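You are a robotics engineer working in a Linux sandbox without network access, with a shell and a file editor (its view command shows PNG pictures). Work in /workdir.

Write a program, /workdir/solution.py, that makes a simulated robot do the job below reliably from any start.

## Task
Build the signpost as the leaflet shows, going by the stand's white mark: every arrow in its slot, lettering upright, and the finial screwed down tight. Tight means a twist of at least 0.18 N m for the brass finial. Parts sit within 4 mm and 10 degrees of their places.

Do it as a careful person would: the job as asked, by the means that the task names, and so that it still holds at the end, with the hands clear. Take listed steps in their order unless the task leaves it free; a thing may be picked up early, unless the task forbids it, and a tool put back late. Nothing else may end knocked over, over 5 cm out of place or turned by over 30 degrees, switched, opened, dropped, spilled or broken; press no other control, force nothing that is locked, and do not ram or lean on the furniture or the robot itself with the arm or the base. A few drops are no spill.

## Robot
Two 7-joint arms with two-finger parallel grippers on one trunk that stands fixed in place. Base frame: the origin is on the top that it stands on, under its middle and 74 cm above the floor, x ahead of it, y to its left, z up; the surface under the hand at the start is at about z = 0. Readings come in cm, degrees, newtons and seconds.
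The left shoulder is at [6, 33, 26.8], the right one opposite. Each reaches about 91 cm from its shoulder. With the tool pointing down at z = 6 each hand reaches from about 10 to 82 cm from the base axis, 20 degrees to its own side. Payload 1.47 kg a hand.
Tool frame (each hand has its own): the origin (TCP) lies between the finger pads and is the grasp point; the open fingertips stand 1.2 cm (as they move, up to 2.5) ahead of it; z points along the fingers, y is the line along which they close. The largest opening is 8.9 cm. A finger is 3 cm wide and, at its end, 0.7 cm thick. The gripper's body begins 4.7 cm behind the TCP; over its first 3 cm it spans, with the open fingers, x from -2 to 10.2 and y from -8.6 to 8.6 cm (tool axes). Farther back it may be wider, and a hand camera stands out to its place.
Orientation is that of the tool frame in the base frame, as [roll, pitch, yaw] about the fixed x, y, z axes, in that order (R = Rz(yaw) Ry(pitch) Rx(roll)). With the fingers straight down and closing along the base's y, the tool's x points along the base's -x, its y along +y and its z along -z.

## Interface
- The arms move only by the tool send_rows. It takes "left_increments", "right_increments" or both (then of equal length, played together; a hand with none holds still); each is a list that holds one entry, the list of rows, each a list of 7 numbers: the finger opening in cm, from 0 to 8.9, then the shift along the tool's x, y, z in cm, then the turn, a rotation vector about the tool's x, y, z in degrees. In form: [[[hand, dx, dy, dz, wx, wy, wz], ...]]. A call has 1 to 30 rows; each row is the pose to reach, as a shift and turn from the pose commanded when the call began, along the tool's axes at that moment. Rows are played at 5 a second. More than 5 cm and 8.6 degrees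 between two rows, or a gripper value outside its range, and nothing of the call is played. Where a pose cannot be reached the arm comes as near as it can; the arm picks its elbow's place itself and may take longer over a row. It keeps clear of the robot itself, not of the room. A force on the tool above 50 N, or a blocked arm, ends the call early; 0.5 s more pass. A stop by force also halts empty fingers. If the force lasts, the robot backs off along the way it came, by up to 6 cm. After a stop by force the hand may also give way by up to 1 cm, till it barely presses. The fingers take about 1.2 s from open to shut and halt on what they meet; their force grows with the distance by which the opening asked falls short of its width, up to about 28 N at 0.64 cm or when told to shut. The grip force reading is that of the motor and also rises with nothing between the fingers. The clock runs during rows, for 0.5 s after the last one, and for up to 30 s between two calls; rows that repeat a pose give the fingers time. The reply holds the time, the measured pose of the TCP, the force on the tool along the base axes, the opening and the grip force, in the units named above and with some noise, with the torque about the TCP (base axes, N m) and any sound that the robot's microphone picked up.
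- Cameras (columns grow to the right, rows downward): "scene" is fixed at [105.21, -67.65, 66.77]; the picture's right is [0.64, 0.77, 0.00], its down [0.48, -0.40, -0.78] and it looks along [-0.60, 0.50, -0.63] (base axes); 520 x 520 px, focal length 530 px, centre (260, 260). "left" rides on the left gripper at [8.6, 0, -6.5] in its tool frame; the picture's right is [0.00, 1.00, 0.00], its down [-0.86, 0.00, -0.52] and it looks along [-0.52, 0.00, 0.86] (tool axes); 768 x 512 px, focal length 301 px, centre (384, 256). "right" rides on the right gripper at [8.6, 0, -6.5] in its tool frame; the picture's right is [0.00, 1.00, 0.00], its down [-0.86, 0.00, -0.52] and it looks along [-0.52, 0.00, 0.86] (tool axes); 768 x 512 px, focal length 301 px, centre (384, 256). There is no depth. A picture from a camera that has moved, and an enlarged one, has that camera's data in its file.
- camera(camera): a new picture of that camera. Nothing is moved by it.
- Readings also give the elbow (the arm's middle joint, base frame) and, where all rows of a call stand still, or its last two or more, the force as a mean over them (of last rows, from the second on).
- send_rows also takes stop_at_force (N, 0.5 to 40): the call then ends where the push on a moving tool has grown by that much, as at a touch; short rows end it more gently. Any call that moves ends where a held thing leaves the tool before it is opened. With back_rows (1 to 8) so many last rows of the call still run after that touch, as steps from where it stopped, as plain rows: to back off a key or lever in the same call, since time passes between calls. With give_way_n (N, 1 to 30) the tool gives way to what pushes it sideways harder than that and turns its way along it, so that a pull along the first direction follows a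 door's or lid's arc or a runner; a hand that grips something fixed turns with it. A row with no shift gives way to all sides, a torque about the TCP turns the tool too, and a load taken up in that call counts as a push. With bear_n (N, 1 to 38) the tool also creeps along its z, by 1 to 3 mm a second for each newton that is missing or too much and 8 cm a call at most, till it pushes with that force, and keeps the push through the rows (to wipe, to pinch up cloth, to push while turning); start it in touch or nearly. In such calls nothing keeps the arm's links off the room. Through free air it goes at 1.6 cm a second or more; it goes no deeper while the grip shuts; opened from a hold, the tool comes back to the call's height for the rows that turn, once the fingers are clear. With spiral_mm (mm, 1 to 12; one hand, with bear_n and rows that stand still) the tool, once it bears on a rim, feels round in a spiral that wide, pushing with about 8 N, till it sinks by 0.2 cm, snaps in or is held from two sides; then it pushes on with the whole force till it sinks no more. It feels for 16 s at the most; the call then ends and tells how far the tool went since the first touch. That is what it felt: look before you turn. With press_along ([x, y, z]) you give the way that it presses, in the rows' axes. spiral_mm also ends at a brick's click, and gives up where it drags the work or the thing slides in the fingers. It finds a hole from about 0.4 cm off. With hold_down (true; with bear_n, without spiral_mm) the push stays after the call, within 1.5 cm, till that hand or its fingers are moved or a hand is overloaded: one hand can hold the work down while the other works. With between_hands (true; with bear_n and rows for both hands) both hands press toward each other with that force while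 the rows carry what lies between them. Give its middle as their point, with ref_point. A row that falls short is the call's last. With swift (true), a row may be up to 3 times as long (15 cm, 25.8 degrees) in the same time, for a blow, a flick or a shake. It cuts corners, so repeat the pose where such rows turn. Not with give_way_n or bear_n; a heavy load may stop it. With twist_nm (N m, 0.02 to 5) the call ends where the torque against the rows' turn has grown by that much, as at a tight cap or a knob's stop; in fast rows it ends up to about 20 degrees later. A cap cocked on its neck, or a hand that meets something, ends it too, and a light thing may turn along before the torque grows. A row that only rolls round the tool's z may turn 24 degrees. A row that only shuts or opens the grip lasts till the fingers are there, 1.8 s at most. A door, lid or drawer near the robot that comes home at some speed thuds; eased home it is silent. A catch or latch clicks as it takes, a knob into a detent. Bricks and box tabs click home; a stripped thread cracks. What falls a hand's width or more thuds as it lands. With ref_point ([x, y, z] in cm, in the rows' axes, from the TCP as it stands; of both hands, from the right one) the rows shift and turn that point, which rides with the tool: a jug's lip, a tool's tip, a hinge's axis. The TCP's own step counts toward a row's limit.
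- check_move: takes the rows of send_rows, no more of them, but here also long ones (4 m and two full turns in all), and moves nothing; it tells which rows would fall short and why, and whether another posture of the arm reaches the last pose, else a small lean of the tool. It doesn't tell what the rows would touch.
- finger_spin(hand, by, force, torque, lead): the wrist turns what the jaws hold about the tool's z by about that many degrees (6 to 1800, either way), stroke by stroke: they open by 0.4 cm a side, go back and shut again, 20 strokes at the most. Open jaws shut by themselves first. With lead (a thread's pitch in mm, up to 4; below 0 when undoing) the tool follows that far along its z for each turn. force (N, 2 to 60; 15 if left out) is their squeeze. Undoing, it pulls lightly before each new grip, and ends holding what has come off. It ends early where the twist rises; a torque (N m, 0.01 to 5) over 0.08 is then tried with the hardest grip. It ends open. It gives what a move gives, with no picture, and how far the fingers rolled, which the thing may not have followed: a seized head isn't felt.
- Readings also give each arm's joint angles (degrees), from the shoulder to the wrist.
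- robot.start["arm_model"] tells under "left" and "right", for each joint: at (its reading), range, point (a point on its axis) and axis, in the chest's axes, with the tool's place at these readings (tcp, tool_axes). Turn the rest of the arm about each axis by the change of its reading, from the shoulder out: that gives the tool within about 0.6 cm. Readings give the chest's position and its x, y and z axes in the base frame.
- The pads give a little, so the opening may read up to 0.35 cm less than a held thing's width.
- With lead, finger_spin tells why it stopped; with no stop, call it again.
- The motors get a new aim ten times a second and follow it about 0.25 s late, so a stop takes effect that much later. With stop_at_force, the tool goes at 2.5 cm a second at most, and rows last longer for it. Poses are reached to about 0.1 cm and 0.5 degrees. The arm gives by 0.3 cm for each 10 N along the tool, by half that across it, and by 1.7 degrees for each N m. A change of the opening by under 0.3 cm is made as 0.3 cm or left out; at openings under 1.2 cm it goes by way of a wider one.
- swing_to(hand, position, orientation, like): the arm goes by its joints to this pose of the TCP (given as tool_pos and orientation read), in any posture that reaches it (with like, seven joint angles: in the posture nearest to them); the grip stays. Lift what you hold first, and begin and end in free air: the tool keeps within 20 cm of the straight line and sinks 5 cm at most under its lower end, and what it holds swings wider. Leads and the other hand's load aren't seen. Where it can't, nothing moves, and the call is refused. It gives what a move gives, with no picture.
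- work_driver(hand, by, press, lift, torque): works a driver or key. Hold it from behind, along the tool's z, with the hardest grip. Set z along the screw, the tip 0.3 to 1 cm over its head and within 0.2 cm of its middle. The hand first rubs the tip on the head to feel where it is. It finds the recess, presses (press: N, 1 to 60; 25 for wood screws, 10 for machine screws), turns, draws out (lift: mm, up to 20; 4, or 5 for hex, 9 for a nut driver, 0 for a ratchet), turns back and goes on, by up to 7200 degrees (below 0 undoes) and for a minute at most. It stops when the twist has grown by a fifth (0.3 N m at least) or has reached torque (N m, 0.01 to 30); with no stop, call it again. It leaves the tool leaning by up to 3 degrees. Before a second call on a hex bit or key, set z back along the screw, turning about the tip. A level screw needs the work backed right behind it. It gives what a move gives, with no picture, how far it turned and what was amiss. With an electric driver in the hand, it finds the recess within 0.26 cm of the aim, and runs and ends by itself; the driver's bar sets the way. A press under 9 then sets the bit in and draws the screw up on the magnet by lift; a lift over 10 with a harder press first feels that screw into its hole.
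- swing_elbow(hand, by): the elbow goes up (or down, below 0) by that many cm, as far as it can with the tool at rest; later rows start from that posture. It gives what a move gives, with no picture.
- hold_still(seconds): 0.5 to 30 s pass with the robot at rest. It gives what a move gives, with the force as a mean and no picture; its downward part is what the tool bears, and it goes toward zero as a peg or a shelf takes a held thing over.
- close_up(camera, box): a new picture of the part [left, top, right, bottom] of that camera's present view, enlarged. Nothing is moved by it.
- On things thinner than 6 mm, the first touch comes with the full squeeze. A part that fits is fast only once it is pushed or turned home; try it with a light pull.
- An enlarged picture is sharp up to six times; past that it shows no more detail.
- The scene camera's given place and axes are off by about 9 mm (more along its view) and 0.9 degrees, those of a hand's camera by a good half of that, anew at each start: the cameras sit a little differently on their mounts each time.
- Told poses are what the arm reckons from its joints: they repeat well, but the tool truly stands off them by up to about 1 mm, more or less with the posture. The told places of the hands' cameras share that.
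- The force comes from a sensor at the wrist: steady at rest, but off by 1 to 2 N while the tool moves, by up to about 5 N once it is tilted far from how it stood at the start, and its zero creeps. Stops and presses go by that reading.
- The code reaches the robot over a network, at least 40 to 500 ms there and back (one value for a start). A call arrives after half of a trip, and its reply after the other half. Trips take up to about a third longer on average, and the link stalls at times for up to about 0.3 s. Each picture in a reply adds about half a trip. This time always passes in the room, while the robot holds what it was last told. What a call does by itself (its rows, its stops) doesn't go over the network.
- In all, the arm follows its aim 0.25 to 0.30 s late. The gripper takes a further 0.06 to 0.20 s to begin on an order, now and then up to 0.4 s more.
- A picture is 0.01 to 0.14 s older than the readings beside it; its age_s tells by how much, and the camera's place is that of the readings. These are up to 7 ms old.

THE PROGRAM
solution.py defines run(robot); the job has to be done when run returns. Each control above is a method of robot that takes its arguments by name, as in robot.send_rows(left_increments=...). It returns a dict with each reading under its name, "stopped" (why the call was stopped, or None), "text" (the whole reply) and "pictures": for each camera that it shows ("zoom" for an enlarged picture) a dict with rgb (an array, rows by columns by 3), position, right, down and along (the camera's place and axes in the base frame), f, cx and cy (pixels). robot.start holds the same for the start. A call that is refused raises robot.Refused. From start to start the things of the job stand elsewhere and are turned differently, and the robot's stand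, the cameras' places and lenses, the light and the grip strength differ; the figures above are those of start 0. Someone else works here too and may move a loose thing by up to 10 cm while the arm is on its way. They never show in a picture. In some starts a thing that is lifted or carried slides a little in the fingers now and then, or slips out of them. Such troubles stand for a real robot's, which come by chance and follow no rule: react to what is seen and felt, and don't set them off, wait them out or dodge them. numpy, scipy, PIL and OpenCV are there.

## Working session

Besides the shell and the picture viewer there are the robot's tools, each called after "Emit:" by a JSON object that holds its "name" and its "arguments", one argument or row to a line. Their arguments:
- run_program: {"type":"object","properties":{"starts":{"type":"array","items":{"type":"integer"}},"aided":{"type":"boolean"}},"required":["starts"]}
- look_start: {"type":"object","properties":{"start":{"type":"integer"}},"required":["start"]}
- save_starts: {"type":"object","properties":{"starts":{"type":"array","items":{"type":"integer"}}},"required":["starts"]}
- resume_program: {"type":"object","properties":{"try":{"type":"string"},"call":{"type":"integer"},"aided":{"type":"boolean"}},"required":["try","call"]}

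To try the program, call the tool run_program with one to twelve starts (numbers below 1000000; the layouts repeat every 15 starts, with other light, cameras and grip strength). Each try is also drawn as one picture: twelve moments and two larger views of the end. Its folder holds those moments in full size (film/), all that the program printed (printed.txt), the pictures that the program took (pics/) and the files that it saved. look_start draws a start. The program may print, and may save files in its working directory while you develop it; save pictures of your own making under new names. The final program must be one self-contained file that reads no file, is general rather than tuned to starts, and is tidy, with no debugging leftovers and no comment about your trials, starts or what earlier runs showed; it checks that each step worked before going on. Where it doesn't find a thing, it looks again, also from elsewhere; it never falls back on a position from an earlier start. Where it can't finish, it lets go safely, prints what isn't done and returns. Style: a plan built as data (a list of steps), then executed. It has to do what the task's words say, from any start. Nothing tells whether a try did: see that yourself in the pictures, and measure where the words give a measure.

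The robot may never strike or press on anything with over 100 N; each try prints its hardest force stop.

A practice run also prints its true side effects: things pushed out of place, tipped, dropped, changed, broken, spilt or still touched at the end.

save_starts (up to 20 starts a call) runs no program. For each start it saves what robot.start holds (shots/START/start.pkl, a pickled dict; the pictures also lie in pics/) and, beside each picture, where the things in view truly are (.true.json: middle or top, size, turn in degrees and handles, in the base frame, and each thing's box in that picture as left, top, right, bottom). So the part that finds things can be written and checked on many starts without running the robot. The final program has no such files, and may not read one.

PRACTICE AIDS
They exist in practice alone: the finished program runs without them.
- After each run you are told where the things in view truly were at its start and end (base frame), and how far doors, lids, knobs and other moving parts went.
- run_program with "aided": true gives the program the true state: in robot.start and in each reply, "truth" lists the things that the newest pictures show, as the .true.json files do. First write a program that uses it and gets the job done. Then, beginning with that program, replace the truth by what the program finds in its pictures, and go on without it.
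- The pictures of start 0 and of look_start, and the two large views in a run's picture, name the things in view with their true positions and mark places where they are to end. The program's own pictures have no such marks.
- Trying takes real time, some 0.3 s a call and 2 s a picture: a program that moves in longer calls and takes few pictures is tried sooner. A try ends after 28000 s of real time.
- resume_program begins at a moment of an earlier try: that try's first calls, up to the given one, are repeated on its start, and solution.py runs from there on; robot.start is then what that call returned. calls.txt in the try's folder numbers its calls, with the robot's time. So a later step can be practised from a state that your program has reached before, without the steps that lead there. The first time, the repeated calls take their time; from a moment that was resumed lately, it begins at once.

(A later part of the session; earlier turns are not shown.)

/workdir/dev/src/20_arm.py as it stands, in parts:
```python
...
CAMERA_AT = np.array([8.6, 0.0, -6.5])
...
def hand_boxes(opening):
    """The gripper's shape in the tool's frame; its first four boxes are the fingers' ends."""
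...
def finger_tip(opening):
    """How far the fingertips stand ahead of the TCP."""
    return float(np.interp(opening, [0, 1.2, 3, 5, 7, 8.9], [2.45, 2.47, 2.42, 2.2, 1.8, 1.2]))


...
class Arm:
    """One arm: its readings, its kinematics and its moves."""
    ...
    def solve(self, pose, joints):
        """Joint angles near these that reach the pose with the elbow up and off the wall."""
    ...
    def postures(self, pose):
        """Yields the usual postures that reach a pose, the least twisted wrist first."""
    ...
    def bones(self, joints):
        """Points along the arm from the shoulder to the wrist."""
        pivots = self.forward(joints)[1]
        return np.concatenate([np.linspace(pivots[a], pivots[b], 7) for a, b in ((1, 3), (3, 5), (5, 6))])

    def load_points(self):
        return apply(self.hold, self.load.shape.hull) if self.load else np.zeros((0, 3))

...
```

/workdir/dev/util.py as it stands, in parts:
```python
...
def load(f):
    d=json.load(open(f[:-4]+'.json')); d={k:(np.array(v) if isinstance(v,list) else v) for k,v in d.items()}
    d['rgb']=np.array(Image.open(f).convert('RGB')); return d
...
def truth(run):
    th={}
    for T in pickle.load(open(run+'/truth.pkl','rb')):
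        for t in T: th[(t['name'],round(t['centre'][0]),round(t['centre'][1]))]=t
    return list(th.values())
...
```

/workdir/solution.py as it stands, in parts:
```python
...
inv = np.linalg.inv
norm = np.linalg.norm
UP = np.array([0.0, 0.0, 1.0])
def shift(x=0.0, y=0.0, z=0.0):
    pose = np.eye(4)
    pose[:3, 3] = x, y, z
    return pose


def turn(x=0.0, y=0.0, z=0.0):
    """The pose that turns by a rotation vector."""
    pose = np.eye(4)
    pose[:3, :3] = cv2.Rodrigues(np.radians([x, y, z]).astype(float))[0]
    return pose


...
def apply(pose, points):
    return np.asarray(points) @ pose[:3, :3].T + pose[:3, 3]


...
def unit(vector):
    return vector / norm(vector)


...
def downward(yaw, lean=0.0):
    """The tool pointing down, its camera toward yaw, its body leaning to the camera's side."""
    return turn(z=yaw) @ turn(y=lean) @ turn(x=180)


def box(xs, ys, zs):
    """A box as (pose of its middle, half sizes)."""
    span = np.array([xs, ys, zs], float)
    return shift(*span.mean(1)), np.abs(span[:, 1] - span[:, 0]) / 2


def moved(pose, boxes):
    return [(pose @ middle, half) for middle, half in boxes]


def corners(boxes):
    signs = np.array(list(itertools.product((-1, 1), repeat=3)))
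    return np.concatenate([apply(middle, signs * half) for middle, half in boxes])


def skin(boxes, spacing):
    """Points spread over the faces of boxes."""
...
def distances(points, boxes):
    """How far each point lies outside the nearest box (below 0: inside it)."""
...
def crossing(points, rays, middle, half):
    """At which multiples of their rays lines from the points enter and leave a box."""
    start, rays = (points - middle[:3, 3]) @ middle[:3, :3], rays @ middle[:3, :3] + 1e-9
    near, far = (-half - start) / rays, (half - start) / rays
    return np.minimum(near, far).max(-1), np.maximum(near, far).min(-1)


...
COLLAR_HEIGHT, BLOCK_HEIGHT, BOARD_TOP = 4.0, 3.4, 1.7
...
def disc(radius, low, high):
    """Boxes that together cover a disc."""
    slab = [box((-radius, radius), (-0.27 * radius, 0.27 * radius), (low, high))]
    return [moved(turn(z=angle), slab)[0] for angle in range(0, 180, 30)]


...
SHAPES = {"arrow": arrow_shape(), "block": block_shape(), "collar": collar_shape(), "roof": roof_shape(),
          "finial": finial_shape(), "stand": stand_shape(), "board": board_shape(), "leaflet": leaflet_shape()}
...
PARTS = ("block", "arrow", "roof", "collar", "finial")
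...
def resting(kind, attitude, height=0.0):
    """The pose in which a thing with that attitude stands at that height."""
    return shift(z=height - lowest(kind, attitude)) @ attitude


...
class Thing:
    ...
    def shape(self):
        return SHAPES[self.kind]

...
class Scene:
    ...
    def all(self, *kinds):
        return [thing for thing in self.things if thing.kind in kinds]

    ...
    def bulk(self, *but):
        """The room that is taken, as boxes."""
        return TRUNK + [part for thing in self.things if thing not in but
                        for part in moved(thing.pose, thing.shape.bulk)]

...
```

```bash
cd /workdir && cat dev/src/45_search.py dev/src/50_scene.py dev/src/70_builder.py dev/t_survey.py dev/util.py dev/build.sh
```

```text
# ---------------------------------------------------------------- finding things in pictures

PARTS = ("block", "arrow", "roof", "collar", "finial")
# How each kind can lie: its turn from upright, the turn about the vertical after which it looks the same,
# and the step in which that turn is tried.
LYING = {
    "stand": [(turn(), 360, 6)],
    "board": [(turn(), 180, 1.5)],
    "block": [(turn(), 90, 9), (turn(x=180), 90, 9), (turn(x=90), 360, 9)],
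    "arrow": [(turn(), 360, 6), (turn(x=90), 360, 6)],
    "roof": [(turn(), 0, 20), (turn(x=180), 0, 20)],
    "collar": [(turn(), 90, 11.25), (turn(x=90), 180, 11.25)],
    "finial": [(turn(), 0, 20), (turn(y=84), 360, 15)],
}


def lowest(kind, pose):
    """The height of a thing's lowest point."""
    return apply(pose, SHAPES[kind].hull)[:, 2].min()


def resting(kind, attitude, height=0.0):
    """The pose in which a thing with that attitude stands at that height."""
    return shift(z=height - lowest(kind, attitude)) @ attitude


def rests(kind, attitude, period, step, tipped):
    """Yields how a thing may rest: its pose, the turns to try, and how far outside a board it may then be."""
    yaws = np.arange(0, period or 1, step)
    yield resting(kind, attitude), yaws, (0.5, np.inf)
    if kind in PARTS:
        yield resting(kind, attitude, BOARD_TOP), yaws, (-np.inf, 0.8)
    for tip, way in itertools.product((12, 23) if tipped else (), np.arange(0, period or 1, 45)):
        tipping = turn(z=way) @ turn(y=tip) @ turn(z=-way)
        yield resting(kind, tipping @ attitude), np.arange(0, 360, step), (-1.0, 5.0)


def unexplained(view, boards, solids):
    """A mask of the pixels that show neither one of the solids nor the edge of a board."""
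    mask = np.ones(view.size[::-1], np.float32)
    for part in [*solids, *view.blinds]:
        pixels, depth = view.project(skin([part], 8.0))
        if (depth > 1).any():
            shadow = cv2.convexHull(np.int32(pixels[depth > 1]))
            cv2.polylines(cv2.fillConvexPoly(mask, shadow, 0), [shadow], True, 0, 4)
    for pose in boards:
        _, pixels, normals, scale = view.outline(SHAPES["board"], pose)
        for pixel, run in zip(pixels, normals[:, ::-1] * [0.5, -0.5] / scale[:, None]):
            cv2.line(mask, np.int32(pixel - run), np.int32(pixel + run), 0, 5)
    return mask


class EdgeSpace:
    """Where the views agree on level edges of unknown things: a map for each height and direction."""

    CELL, RISE, LAYERS, RIM = 0.25, 0.6, 13, 72

    def __init__(self, views, reach, boards=(), solids=()):
        self.frame = turn(z=heading(views[0].pose[:3, 0]))
        spots = apply(inv(self.frame), np.concatenate([view.footprint() for view in views]))
        self.frame = self.frame @ shift(*spots.min(0)[:2] - self.RIM * self.CELL)
        size = tuple(int(side / self.CELL) + 2 * self.RIM for side in np.ptp(spots, axis=0)[:2])
        self.maps = np.zeros((self.LAYERS, 8, size[1], size[0]), np.float32)
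        seen = np.full((self.LAYERS, size[1], size[0]), 0.5, np.float32)
        patch = np.array([[0, 0, 0], [5, 0, 0], [5, 5, 0], [0, 5, 0]])
        for view in views:
            spots = patch + apply(inv(self.frame), view.footprint().mean(0)) * [1, 1, 0]
            mask = unexplained(view, boards, solids)
            edges = edge_maps(view, reach * view.f / view.project(apply(self.frame, spots[0]))[1]) * mask
            for layer, maps in enumerate(self.maps):
                pixels = view.project(apply(self.frame, spots + layer * self.RISE * UP))[0]
                warp = cv2.getPerspectiveTransform(np.float32(pixels), np.float32(spots[:, :2] / self.CELL))
                for way in range(8):
                    run = level(22.5 * way)[:2] @ (pixels[[1, 3]] - pixels[0])
                    maps[way] += cv2.warpPerspective(edges[round(heading(run) / 22.5 + 4) % 8], warp, size)
                seen[layer] += cv2.warpPerspective(mask, warp, size)
        self.maps /= np.maximum(seen, 2.0)[:, None]
        table = np.ones(size[::-1], np.uint8)
        for pose in boards:
            cv2.fillConvexPoly(table, self.shadow("board", pose), 0)
        outside = cv2.distanceTransform(table, cv2.DIST_L2, 5) - cv2.distanceTransform(1 - table, cv2.DIST_L2, 5)
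        self.outside = outside[self.RIM:-self.RIM, self.RIM:-self.RIM] * self.CELL

    def shadow(self, kind, pose):
        """The cells under a thing."""
        cells = apply(inv(self.frame) @ pose, SHAPES[kind].hull)[:, :2] / self.CELL
        return cv2.convexHull(np.int32(np.round(cells)))

    def peaks(self, kind, lying, tipped, count):
        """Yields the poses at which the outline of a thing that lies so meets the edges best."""
        rim, (rows, columns) = self.RIM, self.outside.shape
        best, which, poses = np.zeros((rows, columns), np.float32), np.zeros((rows, columns), np.int32), []
        for rest, yaws, (least, most) in rests(kind, *lying, tipped):
            allowed = np.float32((self.outside >= least) & (self.outside <= most))
            points, tangents = SHAPES[kind].outline(apply(inv(rest), 300 * UP))
            points, tangents = apply(rest, points), tangents @ rest[:3, :3].T
            keep = np.flatnonzero((abs(tangents[:, 2]) < 0.8) & (points[:, 2] < (self.LAYERS - 0.5) * self.RISE))
            keep = keep[np.linspace(0, len(keep) - 1, min(len(keep), 64)).astype(int)]
            for yaw in yaws:
                cells = np.round(apply(turn(z=yaw), points[keep]) / [self.CELL, self.CELL, self.RISE]).astype(int)
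                ways = np.round((heading(tangents[keep].T) + yaw) / 22.5).astype(int) % 8
                score = np.zeros_like(best)
                for (x, y, layer), way in zip(cells + [rim, rim, 0], ways):
                    score += self.maps[layer, way, y:y + rows, x:x + columns]
                score *= allowed / len(keep)
                which[score > best] = len(poses)
                np.maximum(best, score, out=best)
                poses.append(turn(z=yaw) @ rest)
        for _ in range(count):
            y, x = np.unravel_index(np.argmax(best), best.shape)
            if best[y, x] < 0.12:
                return
            pose = self.frame @ shift((x + rim) * self.CELL, (y + rim) * self.CELL) @ poses[which[y, x]]
            yield pose
            cv2.fillConvexPoly(best, self.shadow(kind, pose) - rim, 0)


def refine(kind, pose, views, others):
    """Fits a thing from a rough pose, and from those that are easily taken for it."""
    shape, starts = SHAPES[kind], [pose]
    if kind not in PARTS:
        return fit(shape, pose, views, others, slack=(2, 2, 0.05, 0.05, 0.05, 4), reaches=(0.6, 0.4, 0.3, 0.2))
    if kind == "arrow":
        starts = [pose @ shift(slide) @ turn(z=flip) for slide in (0, -1.1, 1.1) for flip in (0, 180)]
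    if kind in ("roof", "finial"):
        starts = [shift(z=rise) @ pose for rise in (0, -0.5, 0.5)]
    fits = [fit(shape, start, views, others, (1, 1, 1, 15, 15, 15), (0.4, 0.3, 0.2, 0.12)) for start in starts]
    return laid_flat(kind, max(fits, key=lambda found: found.score), views, others)


def laid_flat(kind, found, views, others):
    """The fit of a part that lies flat on the table or a board, if the pictures bear that out as well."""
    axis = np.argmax(np.abs(found.pose[2, :3]))
    lean = np.cross(found.pose[:3, axis] * np.sign(found.pose[2, axis]), UP)
    angle = np.degrees(np.arcsin(min(norm(lean), 1.0)))
    if (axis < 2 if kind == "finial" else angle > 16):
        return found
    pose = shift(*found.pose[:3, 3]) @ turn(*unit(lean + 1e-12) * angle)
    pose[:3, :3] = pose[:3, :3] @ found.pose[:3, :3]
    pose = resting(kind, pose, BOARD_TOP * (lowest(kind, pose) > BOARD_TOP / 2))
    slack = np.r_[[1.0] * 3, [0.15] * 3]
    slack[[axis, axis + 3]] = 0.05, 10
    flat = fit(SHAPES[kind], pose, views, others, slack, (0.3, 0.2, 0.12))
    return flat if flat.score > found.score - (0.15 if angle < 8 else 0.04) else found


def calibrate(arm, views, stand, others=()):
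    """Finds from views of the stand how the hand's camera sits on its mount.

    Returns the stand's pose, or None if the views don't agree.
    """
    arm.mount = np.eye(4)
    for radius in (2.2, 0.6, 0.2):
        weight = np.diag(1 / np.square([0.7] * 6 + [9, 9, 0.07, 0.04, 0.04, 9]))
        tilt = to_step(inv(shift(*stand[:2, 3]) @ turn(z=heading(stand[:3, 0]))) @ stand)
        wanted, sightings = -weight @ np.r_[to_step(arm.mount), tilt], []
        for view in views:
            found = align(SHAPES["stand"], stand, [view], radius, others, slack=(2, 2, 1.5, 1, 1, 3))
            if found.score > 0.4:
                swing = carry(inv(stand) @ view.pose)
                trust = inv(inv(found.weight) + swing * np.repeat([0.03, 0.04], 3) ** 2 @ swing.T)
                slopes, offset = np.c_[-swing, np.eye(6)], to_step(inv(stand) @ found.pose)
                weight, wanted = weight + slopes.T @ trust @ slopes, wanted + slopes.T @ trust @ offset
                sightings.append((slopes, offset, trust))
        step = np.linalg.solve(weight, wanted)
        arm.mount, stand = arm.mount @ from_step(step[:6]), stand @ from_step(step[6:])
    misses = [(slopes @ step - offset) @ trust @ (slopes @ step - offset) for slopes, offset, trust in sightings]
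    if len(sightings) >= max(4, len(views) - 1) and max(misses) < 60:
        return stand
    arm.mount = None
    return None


def find_leaflet(view, others=()):
    """Looks for the leaflet, standing about in the middle of a view and facing it."""
    shape, along = SHAPES["leaflet"], view.pose[:3, 2]
    middle = view.pose[:3, 3] - along * (view.pose[2, 3] - 13) / along[2] - 13 * UP
    offsets, best = grid(26, 0.8), (-1.0, None)
    for yaw in heading(-along) + np.arange(-36, 37, 3):
        pose = shift(*middle) @ turn(z=yaw)
        scores = sweep(shape, pose, [view], offsets, 0.7, others, most=140)
        best = max(best, (scores.max(), shift(*offsets[np.argmax(scores)]) @ pose), key=lambda entry: entry[0])
    return fit(shape, best[1], [view], others, slack=(2, 2, 0.1, 0.1, 0.1, 3), reaches=(0.8, 0.5, 0.3))
# ---------------------------------------------------------------- what is on the table

COUNTS = {"board": 2, "block": 4, "arrow": 9, "roof": 1, "collar": 1, "finial": 1}
# The rounds of a search: which kinds, how many of their ways to lie, whether tipped too, and the score asked.
SEARCHES = [(["board"], 1, False, 0.45), (PARTS[:4], 1, False, 0.68), (PARTS, 3, False, 0.68),
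            (PARTS, 3, True, 0.62), (PARTS, 3, True, 0.52)]
TRUNK = [box((-2.4, 2.4), (-2.4, 2.4), (0, 120)), box((-12, 6.3), (-3.3, 3.3), (0, 11)), *disc(5.5, 0, 6)]


@dataclass(eq=False)
class Thing:
    kind: str
    pose: np.ndarray
    colour: str = ""
    seat: np.ndarray = None     # its pose in the stand's frame, once it is on the stand
    read: bool = False          # whether an arrow's lettering has told its top from its bottom

    def __str__(self):
        return f"{self.colour} {self.kind}".strip()

    @property
    def shape(self):
        return SHAPES[self.kind]

    @property
    def at(self):
        return self.pose[:3, 3]


class Scene:
    """The things as they were last seen."""

    def __init__(self):
        self.things = []

    def all(self, *kinds):
        return [thing for thing in self.things if thing.kind in kinds]

    @property
    def stand(self):
        return next(iter(self.all("stand")), None)

    def put_stand(self, pose):
        self.stand.pose = pose
        for thing in self.things:
            if thing.seat is not None:
                thing.pose = pose @ thing.seat

    def bulk(self, *but):
        """The room that is taken, as boxes."""
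        return TRUNK + [part for thing in self.things if thing not in but
                        for part in moved(thing.pose, thing.shape.bulk)]

    def blinds(self, pose, *but):
        """The boxes that may hide a thing at that pose."""
        near = [thing for thing in self.things if thing not in but and
                (thing.kind in ("stand", "board", "leaflet") or norm(thing.at - pose[:3, 3]) < 14 + thing.at[2])]
        return TRUNK[:2] + [part for thing in near for part in moved(thing.pose, thing.shape.bulk)]

    def lacking(self, kind):
        return COUNTS[kind] - len(self.all(kind))

    def fits_in(self, kind, pose):
        """Whether a thing could be there, with all the others where they are."""
        inner = apply(pose, 0.7 * SHAPES[kind].hull)
        inner = np.r_[inner, (inner + pose[:3, 3]) / 2, [pose[:3, 3]]]
        return inner[:, 2].min() > -0.1 and distances(inner, self.bulk()).min() > -0.1

    def space(self, views, reach):
        boards = self.all("board")
        return EdgeSpace(views, reach, [board.pose for board in boards], self.bulk(*boards))

    def discover(self, views):
        """Searches the views for the things that are lacking, the plainly lying ones first."""
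        for kinds, ways, tipped, enough in SEARCHES:
            kinds = [kind for kind in kinds if self.lacking(kind)]
            space = self.space(views, 0.3) if kinds else None
            candidates = [(kind, refine(kind, pose, views, self.blinds(pose)))
                          for kind in kinds for lying in LYING[kind][:ways]
                          for pose in space.peaks(kind, lying, tipped, self.lacking(kind) + 2)]
            for kind, found in sorted(candidates, key=lambda candidate: -candidate[1].score):
                ok = found.score > enough and self.lacking(kind) and self.fits_in(kind, found.pose)
                if DEBUG: DEBUG.append((enough, kind, found, ok, self.lacking(kind) and self.fits_in(kind, found.pose)))
                if ok:
                    self.things.append(Thing(kind, found.pose))
DEBUG=[]
# ---------------------------------------------------------------- getting about and looking

SAFE = 28.5                 # above this height the hand is clear of everything on the table
PARKING = {"left": shift(28, 50, 42) @ downward(0), "right": shift(32, -53, 45) @ downward(0)}
# Where the camera stands to look the table over, and where it looks.
SURVEY = [((26, 20, 48), (20.5, 6.5, 0)), ((46, 1, 50), (39, -12, 0)), ((65, -22.5, 46), (60, -33, 0)),
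          ((56.5, -45, 50), (61.5, -32, 0)), ((38, -26, 52), (43, -13, 0)), ((18, -3, 50), (22, 8, 0))]
LEAFLET_VIEW = ((60, -31, 46), (40, -54, 13))


class Worker:
    """Moves the arms about above the table and keeps the scene up to date."""

    def __init__(self, robot):
        readings = dict(robot.start)
        self.right, self.left = self.arms = [Arm(robot, name, readings) for name in ("right", "left")]
        self.scene = Scene()

    def posture(self, arm, pose, room):
        """Joint angles that reach a pose with the arm clear of the boxes, or None."""
        return next((joints for joints in arm.postures(pose) if distances(arm.bones(joints), room).min() > 6), None)

    def travel(self, arm, pose, joints):
        """Swings the arm from one high pose to another, by way of neutral postures where the way is not free."""
        tall = [part for part in self.scene.bulk() if corners([part])[:, 2].max() > 9]
        hand = np.r_[skin(hand_boxes(round(arm.grip)), 2.5), arm.load_points()]

        def leeway(start, end):
            least = 0.0
            for between in np.linspace(start, end, int(np.abs(end - start).max() / 7) + 3)[1:-1]:
                tool, pivots, _ = arm.forward(between)
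                points = apply(tool, hand)
                least = min(least, ELBOW_ROOM + 1.5 - pivots[3] @ BEHIND, points[:, 2].min() - 16,
                            distances(points, tall).min() - 3, distances(arm.bones(between), tall).min() - 7)
            return least

        roll = (arm.joints[6] + joints[6]) / 2
        neutral = [np.array([angle, -10, 0, 92, 0, 102, roll]) for angle in (20, 45, -5, 62, -30)]
        best = (-np.inf, ())
        for vias in itertools.chain([()], zip(neutral), itertools.permutations(neutral[1:], 2)):
            stops = [arm.joints, *vias, joints]
            best = max(best, (min(map(leeway, stops, stops[1:])), vias), key=lambda way: way[0] - 0.3 * len(way[1]))
            if best[0] > -0.3:
                break
        for via in best[1]:
            arm.swing(arm.forward(via)[0], via)
        arm.swing(pose, joints)

    def park(self, arm):
        if apart(arm.aim, PARKING[arm.name])[0] > 1:
            self.travel(arm, PARKING[arm.name], next(arm.postures(PARKING[arm.name])))

    def look(self, arm, eye, target, width, yaw):
        """A view of the target from the eye, or from as near to it as the arm gets."""
        eye, target, room = np.array(eye, float), np.array(target, float), self.scene.bulk()
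        inward = unit((arm.pivots[1] - eye) * [1, 1, 0])
        for pull, twist in itertools.product((0, 5, 10, 16, 23), (0, 30, -30, 60, -60, 100, -100, 140, -140, 180)):
            pose = facing(eye + pull * inward, target, yaw + twist)
            hand = apply(pose, corners(hand_boxes(WIDE)))
            if hand[:, 2].min() < SAFE or norm(hand[:, :2], axis=1).min() < 7:
                continue
            joints = self.posture(arm, pose, room)
            if joints is not None:
                self.travel(arm, pose, joints)
                return arm.picture(target, width)
        raise Trouble(f"the {arm.name} camera can't be brought to look at {target.round()}")

    def circle_stand(self, arm):
        """Views of the stand from several sides."""
        middle = self.scene.stand.at + 10 * UP
        ahead = heading(middle - arm.pivots[1])
        return [self.look(arm, middle + 38 * (turn(z=ahead + side) @ turn(y=tilt))[:3, 2], middle, 36, ahead + side)
                for side, tilt in ((100, 10), (10, -8), (10, 30), (-80, 10), (-160, 22))]
import pickle
def run(robot):
    w=Worker(robot); T=[]
    for a in w.arms: a.go(shift(z=40-a.aim[2,3])@a.aim)
    w.park(w.left); V=[]
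    for i,(e,t) in enumerate(SURVEY):
        V.append(w.look(w.right,e,t,72,45)); T.append(w.right.readings['truth'])
        if i==2: lv=w.look(w.right,*LEAFLET_VIEW,72,45); T.append(w.right.readings['truth'])
    w.scene.things.append(Thing('stand',next(EdgeSpace(V,.45).peaks('stand',LYING['stand'][0],False,1))))
    C=w.circle_stand(w.right)
    st=calibrate(w.right,C,w.scene.stand.pose); print(None if st is None else st[:3,3].round(2))
    pickle.dump(T,open('truth.pkl','wb'))
import json,numpy as np,cv2,glob
from PIL import Image
def load(f):
    d=json.load(open(f[:-4]+'.json')); d={k:(np.array(v) if isinstance(v,list) else v) for k,v in d.items()}
    d['rgb']=np.array(Image.open(f).convert('RGB')); return d
def proj(p,X):
    X=np.array(X,float)-p['position']; z=X@p['along']
    return np.stack([p['cx']+p['f']*(X@p['right'])/z,p['cy']+p['f']*(X@p['down'])/z],-1)
import sys,pickle,os
sys.path.insert(0,'/workdir')
from montage import mont
def draw(view,items,img=None,col=(0,255,255)):
    a=view.rgb.copy() if img is None else img
    for shape,pose in items:
        P,px,n,s=view.outline(shape,pose)
        for u in px: cv2.circle(a,(int(u[0]*16),int(u[1]*16)),14,col,-1,cv2.LINE_AA,4)
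    return a
class FakeArm:
    mount=None
def truth(run):
    th={}
    for T in pickle.load(open(run+'/truth.pkl','rb')):
        for t in T: th[(t['name'],round(t['centre'][0]),round(t['centre'][1]))]=t
    return list(th.values())
RUNS=[f'runs/008_start{s}' for s in range(8)]+[f'runs/010_start{s}' for s in range(23,30)]
def survey_files(run):
    F=sorted(glob.glob(run+'/pics/*zoom.png')); return F[:4],F[-5:],(F[4] if len(F)>9 else None)
RUNS.append('runs/012_start32')
def survey_files(run):
    F=sorted(glob.glob(run+'/pics/*zoom.png'))
    if len(F)>=12: return F[:3]+F[4:7],F[7:12],F[3]
    return F[:4],F[-5:],(F[4] if len(F)>9 else None)
#!/bin/bash
# build.sh [test file that overrides run]
cd /workdir
: > solution.py
first=1
for f in dev/src/*.py "$@"; do
  [ $first = 1 ] || printf '\n\n' >> solution.py
  first=0; cat $f >> solution.py
done
python3 -m py_compile solution.py && wc -l solution.py
```

```bash
cd /workdir && cat dev/e9.py dev/det.sh dev/ov.py; ls runs/012_start32 runs/012_start32/pics; cat runs/012_start32/calls.txt | head -40
```

```text
from ba2 import *
import time,solution
for run in [RUNS[int(i)] if i.isdigit() else i for i in sys.argv[1:]]:
    A,B,Lf=survey_files(run); arm=FakeArm(); th=truth(run) if os.path.exists(run+'/truth.pkl') else []
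    sv=[View(load(f),arm) for f in A]; cv=[View(load(f),arm) for f in B]; t0=time.time()
    st=calibrate(arm,cv,next(EdgeSpace(sv,.45).peaks('stand',LYING['stand'][0],False,1)))
    sc=Scene(); sc.things.append(Thing('stand',st))
    if Lf: sc.things.append(Thing('leaflet',find_leaflet(View(load(Lf),arm)).pose))
    else:
        t=[t for t in th if 'leaflet' in t['name']]
        sc.things.append(Thing('leaflet',shift(*t[0]['centre'][:2])@turn(z=t[0]['yaw']-90) if t else shift(38,-56)@turn(z=45)))
    solution.DEBUG[:]=[0]; sc.discover(sv); line=''; rej={}
    for en,kind,r,ok,poss in solution.DEBUG[1:]:
        if kind=='board': continue
        T=[t for t in th if kind in t['name']]; t=min(T,key=lambda t:norm(t['centre']-r.pose[:3,3])) if T else None; d=norm(t['centre']-r.pose[:3,3]) if T else 99
        if ok:
            bad=d>.25 or (kind=='arrow' and abs((heading(r.pose[:3,0])-t['yaw']+180)%360-180)>5)
            tl=np.degrees(np.arccos(abs(r.pose[2,:3]).max()))
            if bad or r.score<.75 or tl>1 or slant(r.pose)>5: line+=f" {kind}{'!' if bad else ''}:{r.score:.2f}"+(f"(d{d:.1f})" if bad else '')+(f"/{slant(r.pose):.0f}deg" if slant(r.pose)>1 else '')
        elif poss and d>2: rej[kind]=max(rej.get(kind,0),round(r.score,2))
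    print(run[5:],f'{time.time()-t0:.0f}s',line,'| lack',{k:sc.lacking(k) for k in COUNTS if sc.lacking(k)},'rej',rej)
    pickle.dump((sc,arm.mount),open(f'dev/scenes/{run[5:]}.pkl','wb'))
cd /workdir; export OMP_NUM_THREADS=1 OPENBLAS_NUM_THREADS=1
(python3 dev/e9.py 0 1 2 3 4 5 6 7 > /tmp/a.txt 2>&1 & python3 dev/e9.py 8 9 10 11 12 13 14 15 > /tmp/b.txt 2>&1; wait); cat /tmp/a.txt /tmp/b.txt
"""ov.py run [view indices]: overlay of saved scene"""
from ba2 import *
run=sys.argv[1]; sc,m=pickle.load(open(f'dev/scenes/{run}.pkl','rb')); arm=FakeArm(); arm.mount=m
A,B,_=survey_files('runs/'+run); ims=[]
for i in sys.argv[2:]:
    v=View(load((A+B)[int(i)]),arm); ims.append(draw(v,[(t.shape,t.pose) for t in sc.things if t.kind in PARTS]))
mont(ims,2,'dev/a.png')
runs/012_start32:
calls.txt
film
film.png
pics
printed.txt
solution.py
truth.pkl

runs/012_start32/pics:
000_left.json
000_left.png
000_right.json
000_right.png
000_scene.json
000_scene.png
006_zoom.json
006_zoom.png
009_zoom.json
009_zoom.png
011_zoom.json
011_zoom.png
014_zoom.json
014_zoom.png
016_zoom.json
016_zoom.png
019_zoom.json
019_zoom.png
023_zoom.json
023_zoom.png
027_zoom.json
027_zoom.png
029_zoom.json
029_zoom.png
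032_zoom.json
032_zoom.png
034_zoom.json
034_zoom.png
037_zoom.json
037_zoom.png
1 1.1 s send_rows
2 2.2 s send_rows
3 5.4 s swing_to
4 10.0 s swing_to
5 10.2 s close_up
6 12.2 s swing_to
7 12.5 s close_up
8 15.3 s swing_to
9 15.6 s close_up
10 18.1 s swing_to
11 18.4 s close_up
12 21.3 s swing_to
13 21.6 s close_up
14 23.7 s swing_to
15 24.0 s close_up
16 27.3 s swing_to
17 29.4 s swing_to
18 29.7 s close_up
19 34.2 s swing_to
20 36.4 s swing_to
21 36.6 s close_up
22 39.1 s swing_to
23 39.4 s close_up
24 42.2 s swing_to
25 42.4 s close_up
26 45.3 s swing_to
27 45.6 s close_up
28 48.1 s swing_to
29 48.4 s close_up
```

View /workdir/start0/pics/000_scene.png

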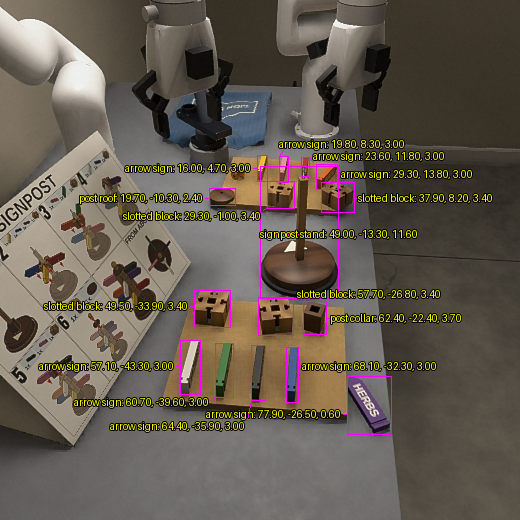

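```bash
cd /workdir && dev/build.sh && python3 dev/ov.py 012_start32 0 1 2 3 4 5 && echo ok
```

```text
1031 solution.py
ok
```

View /workdir/dev/a.png

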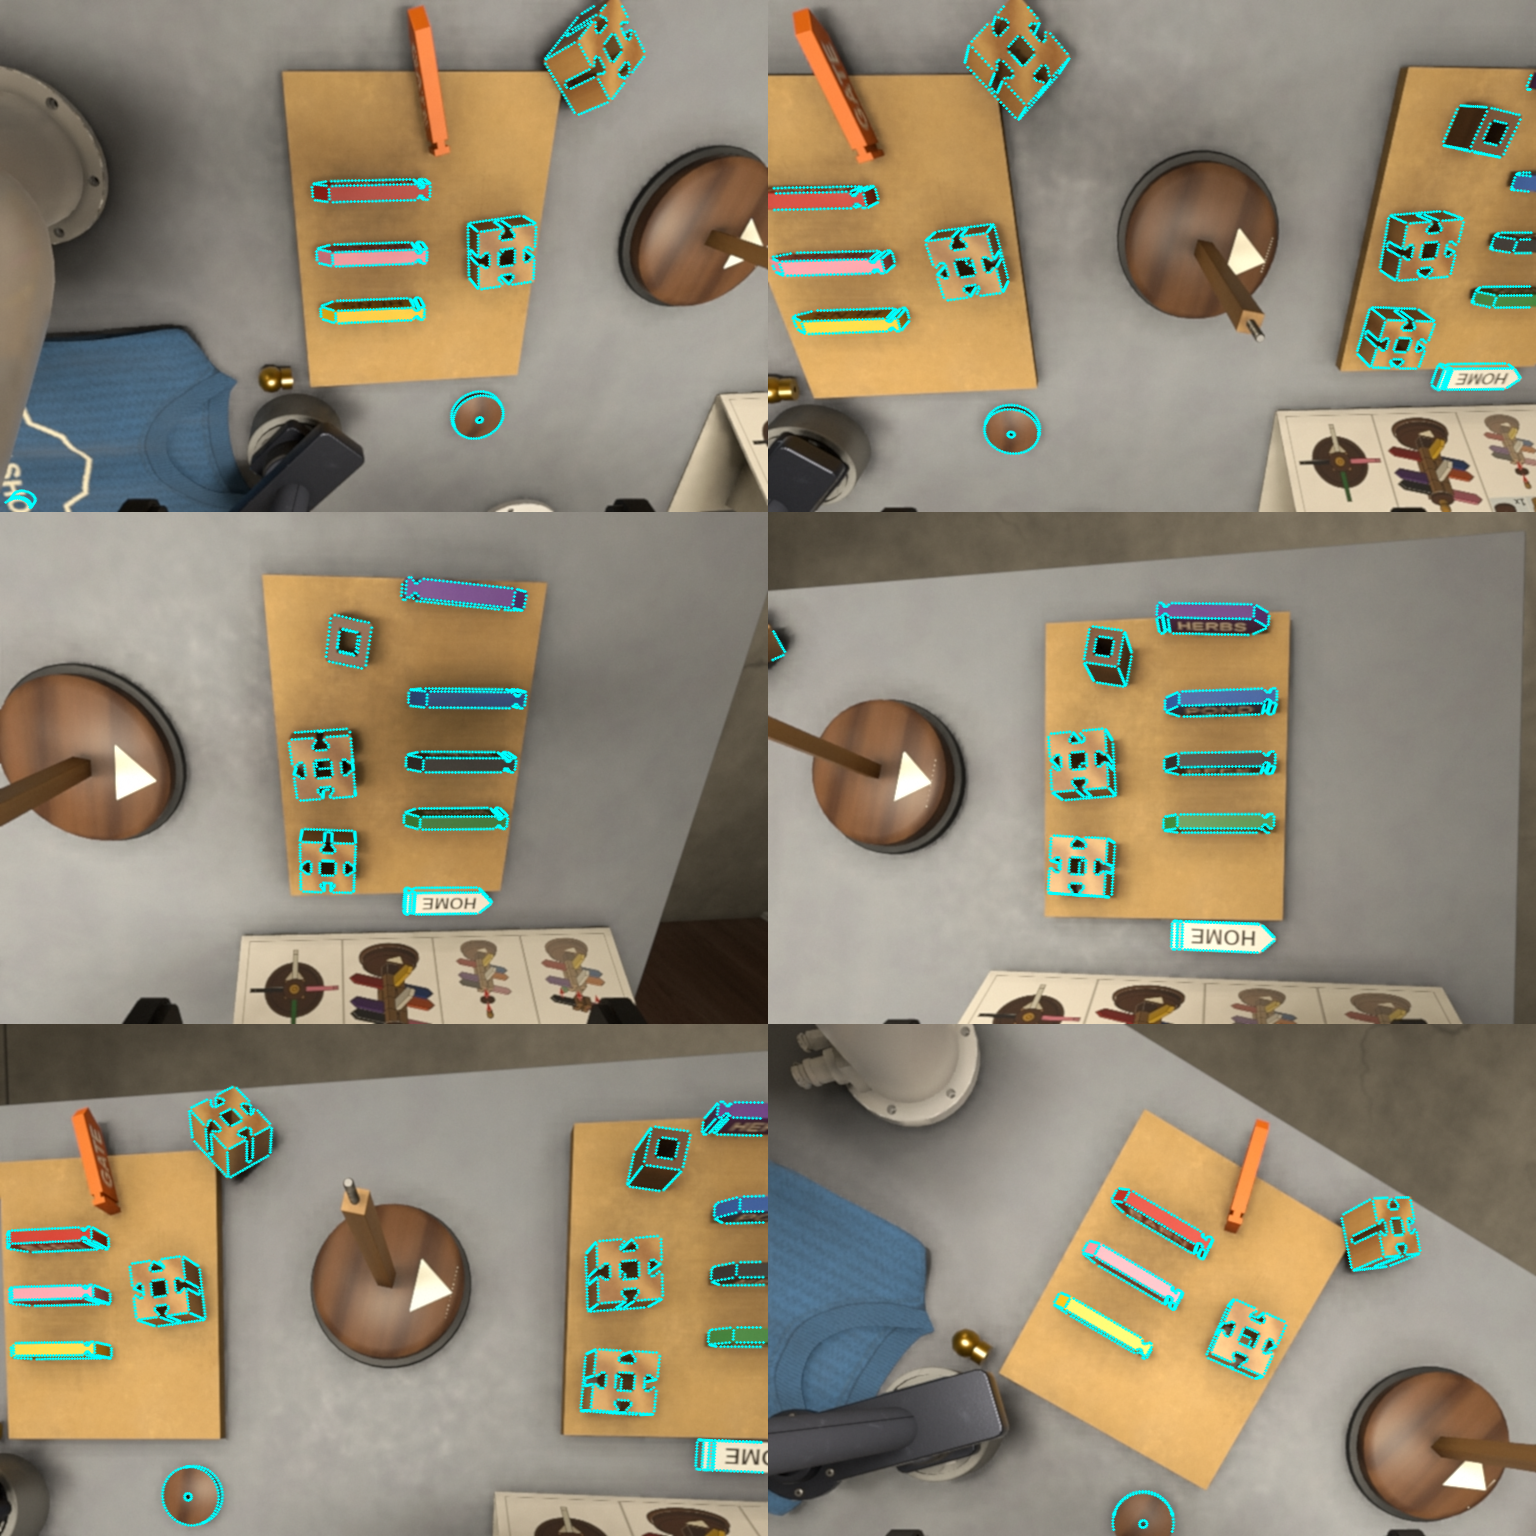

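```bash
cd /workdir && cat > dev/src/60_planner.py <<'EOF'
# ---------------------------------------------------------------- choosing grasps and ways

SAFE = 28.5                 # above this height the hand is clear of everything on the table
SPARE = 0.9                 # how much wider than a thing the fingers open
PAD_HALF, PAD_LENGTH = 1.5, 3.6
# For each kind: the zone that the pads may press on, the least area of it to cover, and the attitudes in
# which the fingers come down on it and close along y.
GRIP_ZONES = {
    "arrow": (box((-3.7, 3.4), (-0.6, 0.6), (-1.3, 1.3)), 0.8,
              [turn(z=yaw) @ turn(x=roll) for yaw in (0, 180) for roll in (0, 90, 180, 270)]),
    "block": (box((-2.5, 2.5), (-2.5, 2.5), (-1.7, 1.7)), 2.5, [turn(), turn(y=180)]),
    "collar": (box((-1.5, 1.5), (-1.5, 1.5), (-2.0, 2.0)), 2.0, [turn()]),
    "roof": (box((-0.8, 0.8), (-2.9, 2.9), (-0.7, 0.2)), 0.75, [turn(), turn(y=180)]),
    "finial": (box((-0.5, 0.5), (-1.32, 1.32), (-0.13, 0.87)), 0.93, [turn(), turn(y=84), turn(y=-84)]),
}
# The turns that leave each kind as it is.
SYMMETRIES = {
    "arrow": [turn()],
    "block": [turn(z=yaw) for yaw in range(0, 360, 90)],
    "collar": [turn(z=yaw) @ turn(x=roll) for yaw in range(0, 360, 90) for roll in (0, 180)],
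    "roof": [turn(z=yaw) for yaw in range(0, 360, 15)],
    "finial": [turn(z=yaw) for yaw in range(0, 360, 15)],
}
# How each kind may be set down for a new grasp: its attitude, the turns to try, and what that costs.
STAGINGS = {
    "arrow": [(turn(), range(0, 360, 30), 4), (turn(y=-90), range(0, 360, 30), 6),
              (turn(x=90), range(0, 360, 60), 4), (turn(x=-90), range(0, 360, 60), 4)],
    "block": [(turn(), (0, 30, 60), 4), (turn(y=90), range(0, 360, 45), 4)],
    "collar": [(turn(), (0, 30, 60), 4)],
    "roof": [(turn(), (0,), 4), (turn(y=90), range(0, 360, 45), 8)],
    "finial": [(turn(), (0,), 4)],
}


@dataclass
class Grasps:
    """Ways to hold a thing: the tool's poses in its frame, its width there, and how poor each hold is."""
    tools: np.ndarray
    widths: np.ndarray
    costs: np.ndarray


@lru_cache(maxsize=None)
def grasps(kind):
    zone, least, attitudes = GRIP_ZONES[kind]
    found, surface = [], skin(SHAPES[kind].bulk, 1.0)
    for attitude in attitudes:
        rest = resting(kind, attitude)
        middle, half = rest @ zone[0], zone[1]
        across = np.argmax(np.abs(middle[1, :3]))
        width = round(2 * half[across], 2)
        lines = [[0.0] if axis == across else np.arange(0.05 - h, h, 0.1) for axis, h in enumerate(half)]
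        face = apply(middle, np.stack(np.meshgrid(*lines), -1).reshape(-1, 3))
        tip, stride = finger_tip(width), 0.3 + 0.13 * half[0]
        work = apply(rest, [-4.5 * (kind == "arrow"), 0, 0])
        for lean, gap, along in itertools.product(np.arange(-75, 53, 7.5), (0.2, 0.35, 0.9, 1.6), range(-5, 6)):
            height = gap + PAD_HALF * abs(np.sin(np.radians(lean)))
            tool = shift(along * stride, 0, height) @ downward(0, lean) @ shift(z=-tip)
            x, _, z = apply(inv(tool), face).T
            patch = face[(np.abs(x) < PAD_HALF) & (z < tip) & (z > tip - PAD_LENGTH)]
            if 0.01 * len(patch) < least:
                continue
            if distances(apply(inv(tool) @ rest, surface), hand_boxes(width + SPARE)[4:]).min() > 0.3:
                spread = np.sqrt(patch.var(0).sum())
                found.append((inv(rest) @ tool, width, 1.5 / spread + 0.25 * abs(patch[:, 0].mean() - work[0])))
    tools, widths, costs = map(np.array, zip(*found))
    return Grasps(tools, widths, costs - costs.min())


class Relief:
    """The height of everything on the table, widened by each of some margins."""

    CELL, CORNER, SIZE = 0.15, np.array([-45.0, -100.0]), np.array([1050, 1200])
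    MARGINS = (0.15, 0.3, 0.6, 1.2)

    def __init__(self, boxes):
        self.heights = np.zeros(self.SIZE, np.float32)
        for part in boxes:
            ends = self.cells(corners([part]))
            rows, columns = (slice(low, high + 1) for low, high in zip(ends.min(0), ends.max(0)))
            enter, leave = crossing(self.spots(np.mgrid[rows, columns], 200), -UP, *part)
            self.heights[rows, columns] = np.maximum(self.heights[rows, columns], (enter < leave) * (200 - enter))
        self.layers = [self.widened(self.heights, margin) + margin for margin in self.MARGINS]

    def cells(self, points):
        return np.clip(((points[..., :2] - self.CORNER) / self.CELL).astype(int), 0, self.SIZE - 1)

    def spots(self, cells, height):
        x, y = (self.CORNER[axis] + (cells[axis] + 0.5) * self.CELL for axis in (0, 1))
        return np.stack([x, y, 0 * x + height], -1)

    def widened(self, heights, margin):
        return cv2.dilate(heights, cv2.getStructuringElement(cv2.MORPH_ELLIPSE, (2 * round(margin / self.CELL) + 1,) * 2))

    def margins(self, poses, points):
        """For each of the poses, how many of the margins the points keep."""
        points = points @ np.swapaxes(poses[:, :3, :3], 1, 2) + poses[:, None, :3, 3]
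        cells = self.cells(points) @ [self.SIZE[1], 1]
        return sum((points[..., 2] >= layer.ravel()[cells]).all(1) for layer in self.layers)

    def crowding(self, tools, width):
        """What it costs that the hand, open and shut, comes near to other things at each of its poses."""
        fingers, body = np.array([np.inf, 2.0, 0.1, 0, 0]), np.array([np.inf, np.inf, 3.0, 0.7, 0])
        wide, shut = hand_boxes(width + SPARE), hand_boxes(width)
        ends = np.r_[skin(wide[:4], 0.4), skin(shut[:4:2], 0.6)]
        costs = np.zeros(len(tools))
        for points, prices, share in ((corners(wide[:4]), fingers, 1e-3), (corners(wide[4:]), body, 1e-3),
                                      (ends, fingers, 1), (skin(wide[4:], 1.1), body, 1)):
            live = np.flatnonzero(costs < np.inf)
            for batch in np.array_split(live, len(live) // 100 + 1):
                costs[batch] += share * prices[self.margins(tools[batch], points)]
        return costs


@dataclass
class Route:
    """A way between the free air and a pose of the tool: the high pose, its posture, and the poses below it."""
    high: np.ndarray
    joints: np.ndarray
    above: np.ndarray
    near: np.ndarray
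    tool: np.ndarray


@dataclass
class Place:
    """Where a thing is or may be put, and what each grasp costs there: by arm, symmetry and grasp."""
    pose: np.ndarray
    tools: np.ndarray
    costs: np.ndarray
    price: float = 0.0


@dataclass
class Leg:
    """One carry of a thing: by which arm, along which route it is taken, how wide it is there, and whereto."""
    arm: Arm
    route: Route
    width: float
    goal: np.ndarray


class Planner:
    """Plans how the arms can take one thing somewhere, with everything else where it is."""

    def __init__(self, arms, scene, thing):
        self.arms, self.scene, self.thing = arms, scene, thing
        self.room = scene.bulk(thing)
        bases = [part for arm in arms for part in moved(shift(*arm.pivots[0, :2]), disc(9, 0, 3) + disc(6.5, 0, 34))]
        self.relief = Relief(self.room + bases)
        self.routes = {}

    def place(self, pose, holds, price=0.0, seat=False):
        kind = self.thing.kind
        tools = (pose @ np.array(SYMMETRIES[kind]))[:, None] @ holds.tools
        leans = np.degrees(np.arccos(np.clip(-tools[..., 2, 2], -1, 1)))
        costs = np.where((leans < 78) & (np.abs(tools[..., 2, 1]) < 0.6), (leans / 60) ** 2, np.inf)
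        costs += 6 * np.abs(tools[..., 2, 1])
        if seat and kind == "arrow":
            sight = tools[..., :3, :3] @ CAMERA_AT + tools[..., :3, 3] - apply(pose, [-4.5, 0, 0])
            costs += 2 * np.arccos(sight[..., 2] / norm(sight, axis=-1)) + np.where(holds.widths > 2, np.inf, 0)
        if seat and kind == "finial":
            costs[(leans > 6) | (norm(tools[..., :2, 3] - pose[:2, 3], axis=-1) > 0.25)] = np.inf
        reach = np.array([arm.reaches(tools) for arm in self.arms])
        for width in set(holds.widths):
            live = (costs < np.inf) & (holds.widths == width) & reach.any(0)
            costs[live] += self.relief.crowding(tools[live], width)
        return Place(pose, tools, np.where(reach, costs, np.inf), price)

    def route(self, arm, tool, width, hold):
        """A way up from a pose of the tool with the thing in the fingers, or None."""
        near = shift(*3.5 * unit(UP - tool[2, 1] * tool[:3, 1])) @ tool
        above = shift(z=5) @ near
        points = np.r_[skin(hand_boxes(width + SPARE), 1.1), apply(hold, skin(self.thing.shape.bulk, 1.0))]
        rise = max(SAFE - apply(above, points)[:, 2].min(), 0)
        inward = unit((arm.pivots[1] - tool[:3, 3]) * [1, 1, 0])
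        for joints in arm.postures(tool):
            joints = arm.follow([tool, near, above], joints, self.room)
            for pull in (0, 8, 16, -8, 26) if joints is not None else ():
                path = np.array([shift(*share * (pull * inward + rise * UP)) @ above
                                 for share in np.linspace(0, 1, 21)[1:]])
                if pull and self.relief.margins(path, points).min() < 3:
                    continue
                upper = arm.follow(path[3::4], joints, self.room)
                if upper is not None:
                    return Route(path[-1], upper, above, near, tool)
        return None

    def confirm(self, place, holds, arm, grasp):
        """The route for the best way to use a grasp at a place; if there is none, poses like it are struck out."""
        tool = place.tools[np.argmin(place.costs[arm, :, grasp]), grasp]
        key = arm, tool.round(2).tobytes()
        if key not in self.routes:
            self.routes[key] = self.route(self.arms[arm], tool, holds.widths[grasp], inv(holds.tools[grasp]))
        if self.routes[key] is None:
            turned = np.abs(place.tools[..., :3, :3] - tool[:3, :3]).max((-1, -2))
            place.costs[arm, (norm(place.tools[..., :3, 3] - tool[:3, 3], axis=-1) < 1.6) & (turned < 0.08)] = np.inf
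        return self.routes[key]

    def chain(self, start, stages, goal, holds):
        """The cost and the first leg of the cheapest way from the start, by way of two stages at most."""
        places = [start, *stages, goal]
        prices = np.array([np.inf] + [stage.price for stage in stages] + [np.inf])
        effort = np.array([arm.reluctance for arm in self.arms])[:, None] + holds.costs
        ease = np.array([place.costs.min(1).ravel() for place in places])
        while True:
            carrying, onto, tables = ease[-1], np.full(ease.shape[1], len(places) - 1), []
            for _ in range(3 if stages else 1):
                totals = ease + carrying + effort.ravel()
                tables.append((totals.min(1), totals.argmin(1), onto))
                totals = ease + (tables[-1][0] + prices)[:, None]
                carrying, onto = totals.min(0), totals.argmin(0)
            depth = int(np.argmin([table[0][0] for table in tables]))
            if tables[depth][0][0] == np.inf:
                return np.inf, None
            at, stops = 0, []
            for _, choices, onto in tables[depth::-1]:
                stops += [(at, choices[at]), (onto[choices[at]], choices[at])]
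                at = stops[-1][0]
            routes = []
            for at, choice in stops:
                routes.append(self.confirm(places[at], holds, *divmod(choice, len(holds.costs))))
                if routes[-1] is None:
                    ease[at] = places[at].costs.min(1).ravel()
                    break
            else:
                arm, grasp = divmod(stops[0][1], len(holds.costs))
                return tables[depth][0][0], Leg(self.arms[arm], routes[0], holds.widths[grasp], places[stops[1][0]].pose)

    def free_spots(self, count):
        """Level places between the boards, the stand and the leaflet, as far as can be from other things."""
        relief, ground = self.relief, self.scene.all("board", "stand", "leaflet")
        known = np.zeros(relief.SIZE, np.uint8)
        rim = relief.cells(np.concatenate([apply(thing.pose, thing.shape.hull) for thing in ground]))
        cv2.fillConvexPoly(known, cv2.convexHull(np.int32(rim[:, ::-1])), 1)

        def away(mask):
            return cv2.distanceTransform(np.uint8(~mask), cv2.DIST_L2, 5) * relief.CELL

        spots = relief.spots(np.indices(relief.SIZE), relief.heights)
        on_board = np.abs(relief.heights - BOARD_TOP) < 0.1
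        flat = np.maximum(away(~on_board), away((relief.heights > 0.1) | (known == 0))) > 5.2
        room = np.minimum(away(relief.heights > BOARD_TOP + 0.3), 0.6 * away(relief.heights > 8))
        stretch = np.abs(norm(spots[..., :2] - self.arms[0].pivots[1, :2], axis=-1) - 46)
        merit = np.where(flat, np.minimum(room, 12) - 0.2 * stretch, -np.inf)
        for _ in range(count):
            best = np.unravel_index(np.argmax(merit), merit.shape)
            if merit[best] > -np.inf:
                yield spots[best]
            merit[norm(spots - spots[best], axis=-1) < 14] = -np.inf

    def stages(self, holds):
        kind = self.thing.kind
        return [self.place(shift(*spot) @ turn(z=yaw) @ resting(kind, attitude), holds, price + 0.2 * rank)
                for rank, spot in enumerate(self.free_spots(2))
                for attitude, yaws, price in STAGINGS[kind] for yaw in yaws]

    def next_leg(self, seat):
        """The first carry on the thing's way to its seat, or None."""
        holds = grasps(self.thing.kind)
        start, goal = self.place(self.thing.pose, holds), self.place(seat, holds, seat=True)
        cost, leg = self.chain(start, [], goal, holds)
        if cost > 9 and start.costs.min() < np.inf:
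            cost, leg = self.chain(start, self.stages(holds), goal, holds)
        self.cost = cost
        return leg

    def way_down(self, arm, width, poses):
        """The best of these poses for the thing that the arm holds, and the route there; or None."""
        holds = Grasps(inv(arm.hold)[None], np.array([width]), np.zeros(1))
        places, index = [self.place(pose, holds) for pose in poses], self.arms.index(arm)
        while True:
            place = min(places, key=lambda place: place.costs[index].min())
            if place.costs[index].min() == np.inf:
                return None
            route = self.confirm(place, holds, index, 0)
            if route:
                return route
EOF
python3 - <<'EOF'
import re
p='/workdir/dev/src/20_arm.py'; s=open(p).read()
s=s.replace('''    def load_points(self):''','''    def follow(self, poses, joints, room):
        """The posture at the last of the poses, if the arm can go through them clear of the boxes; else None."""
        for pose in poses:
            joints = self.solve(pose, joints)
            if joints is None or distances(self.bones(joints), room).min() < 6:
                return None
        return joints

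    def reaches(self, tools):
        """For each of many poses, whether its wrist is near enough to the shoulder."""
        wrists = tools[..., :3, :3] @ apply(inv(self.tool), self.pivots[5]) + tools[..., :3, 3]
        length = norm(self.pivots[3] - self.pivots[1]) + norm(self.pivots[5] - self.pivots[3])
        return norm(wrists - self.pivots[1], axis=-1) < length + 2

    @property
    def reluctance(self):
        """What it costs to use this arm."""
        return 1.5 * (self.name == "left") + 2.0 * (self.mount is None)

    def load_points(self):''')
open(p,'w').write(s)
p='/workdir/dev/src/70_builder.py'; s=open(p).read()
s=s.replace('''SAFE = 28.5                 # above this height the hand is clear of everything on the table
''','')
open(p,'w').write(s)
EOF
dev/build.sh && python3 - <<'EOF'
import sys; sys.path.insert(0,'/workdir/dev'); sys.path.insert(0,'/workdir')
from solution import *
import pickle,time
st=pickle.load(open('/workdir/shots/0/start.pkl','rb'))
a=Arm(None,'right',st)
print(a.pivots.round(1), a.limits); print(apply(inv(a.tool),a.pivots).round(1))
for k in PARTS:
    t=time.time(); g=grasps(k); print(k,len(g.costs),set(g.widths),g.costs.max().round(2),round(time.time()-t,1))
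T=pickle.load(open('/workdir/runs/008_start0/truth.pkl','rb')); print(T[0][:3])
EOF
```

```text
1329 solution.py
[[  6.  -33.   26.8]
 [  6.  -33.   26.8]
 [ -3.5 -50.3  48.4]
 [  0.7 -49.1  51.3]
 [ 31.  -31.8  56. ]
 [ 31.  -31.8  56. ]
 [ 37.2 -27.5  46.3]] [[-175.  175.]
 [-116.  118.]
 [-175.  175.]
 [  -3.  181.]
 [-175.  175.]
 [ -95.  178.]
 [-175.  175.]]
[[ 31.2  -5.5   4.6]
 [ 31.2  -5.5   4.6]
 [ 40.7 -22.8 -17.1]
 [ 36.5 -21.6 -19.9]
 [  6.2  -4.3 -24.7]
 [  6.2  -4.3 -24.7]
 [ -0.   -0.  -15. ]]
block 1218 {np.float64(5.0)} 1.47 0.5
arrow 3888 {np.float64(1.2), np.float64(2.6)} 3.73 1.4
roof 188 {np.float64(5.8)} 1.5 0.1
collar 588 {np.float64(3.0)} 1.45 0.2
finial 549 {np.float64(2.64)} 0.23 0.2
[{'name': 'signpost stand', 'centre': [49.0, -13.3, 11.6], 'size': [15.0, 15.0, 23.1], 'yaw': -118.0, 'tilt': 0, 'foot_top_z': [0.0, 23.1]}, {'name': 'post collar', 'centre': [62.4, -22.4, 3.7], 'size': [3.0, 3.0, 4.0], 'yaw': 120.0, 'tilt': 0, 'foot_top_z': [1.7, 5.7]}, {'name': 'slotted block', 'centre': [57.7, -26.8, 3.4], 'size': [5.0, 5.0, 3.4], 'yaw': -122.0, 'tilt': 0, 'foot_top_z': [1.7, 5.1]}]
```

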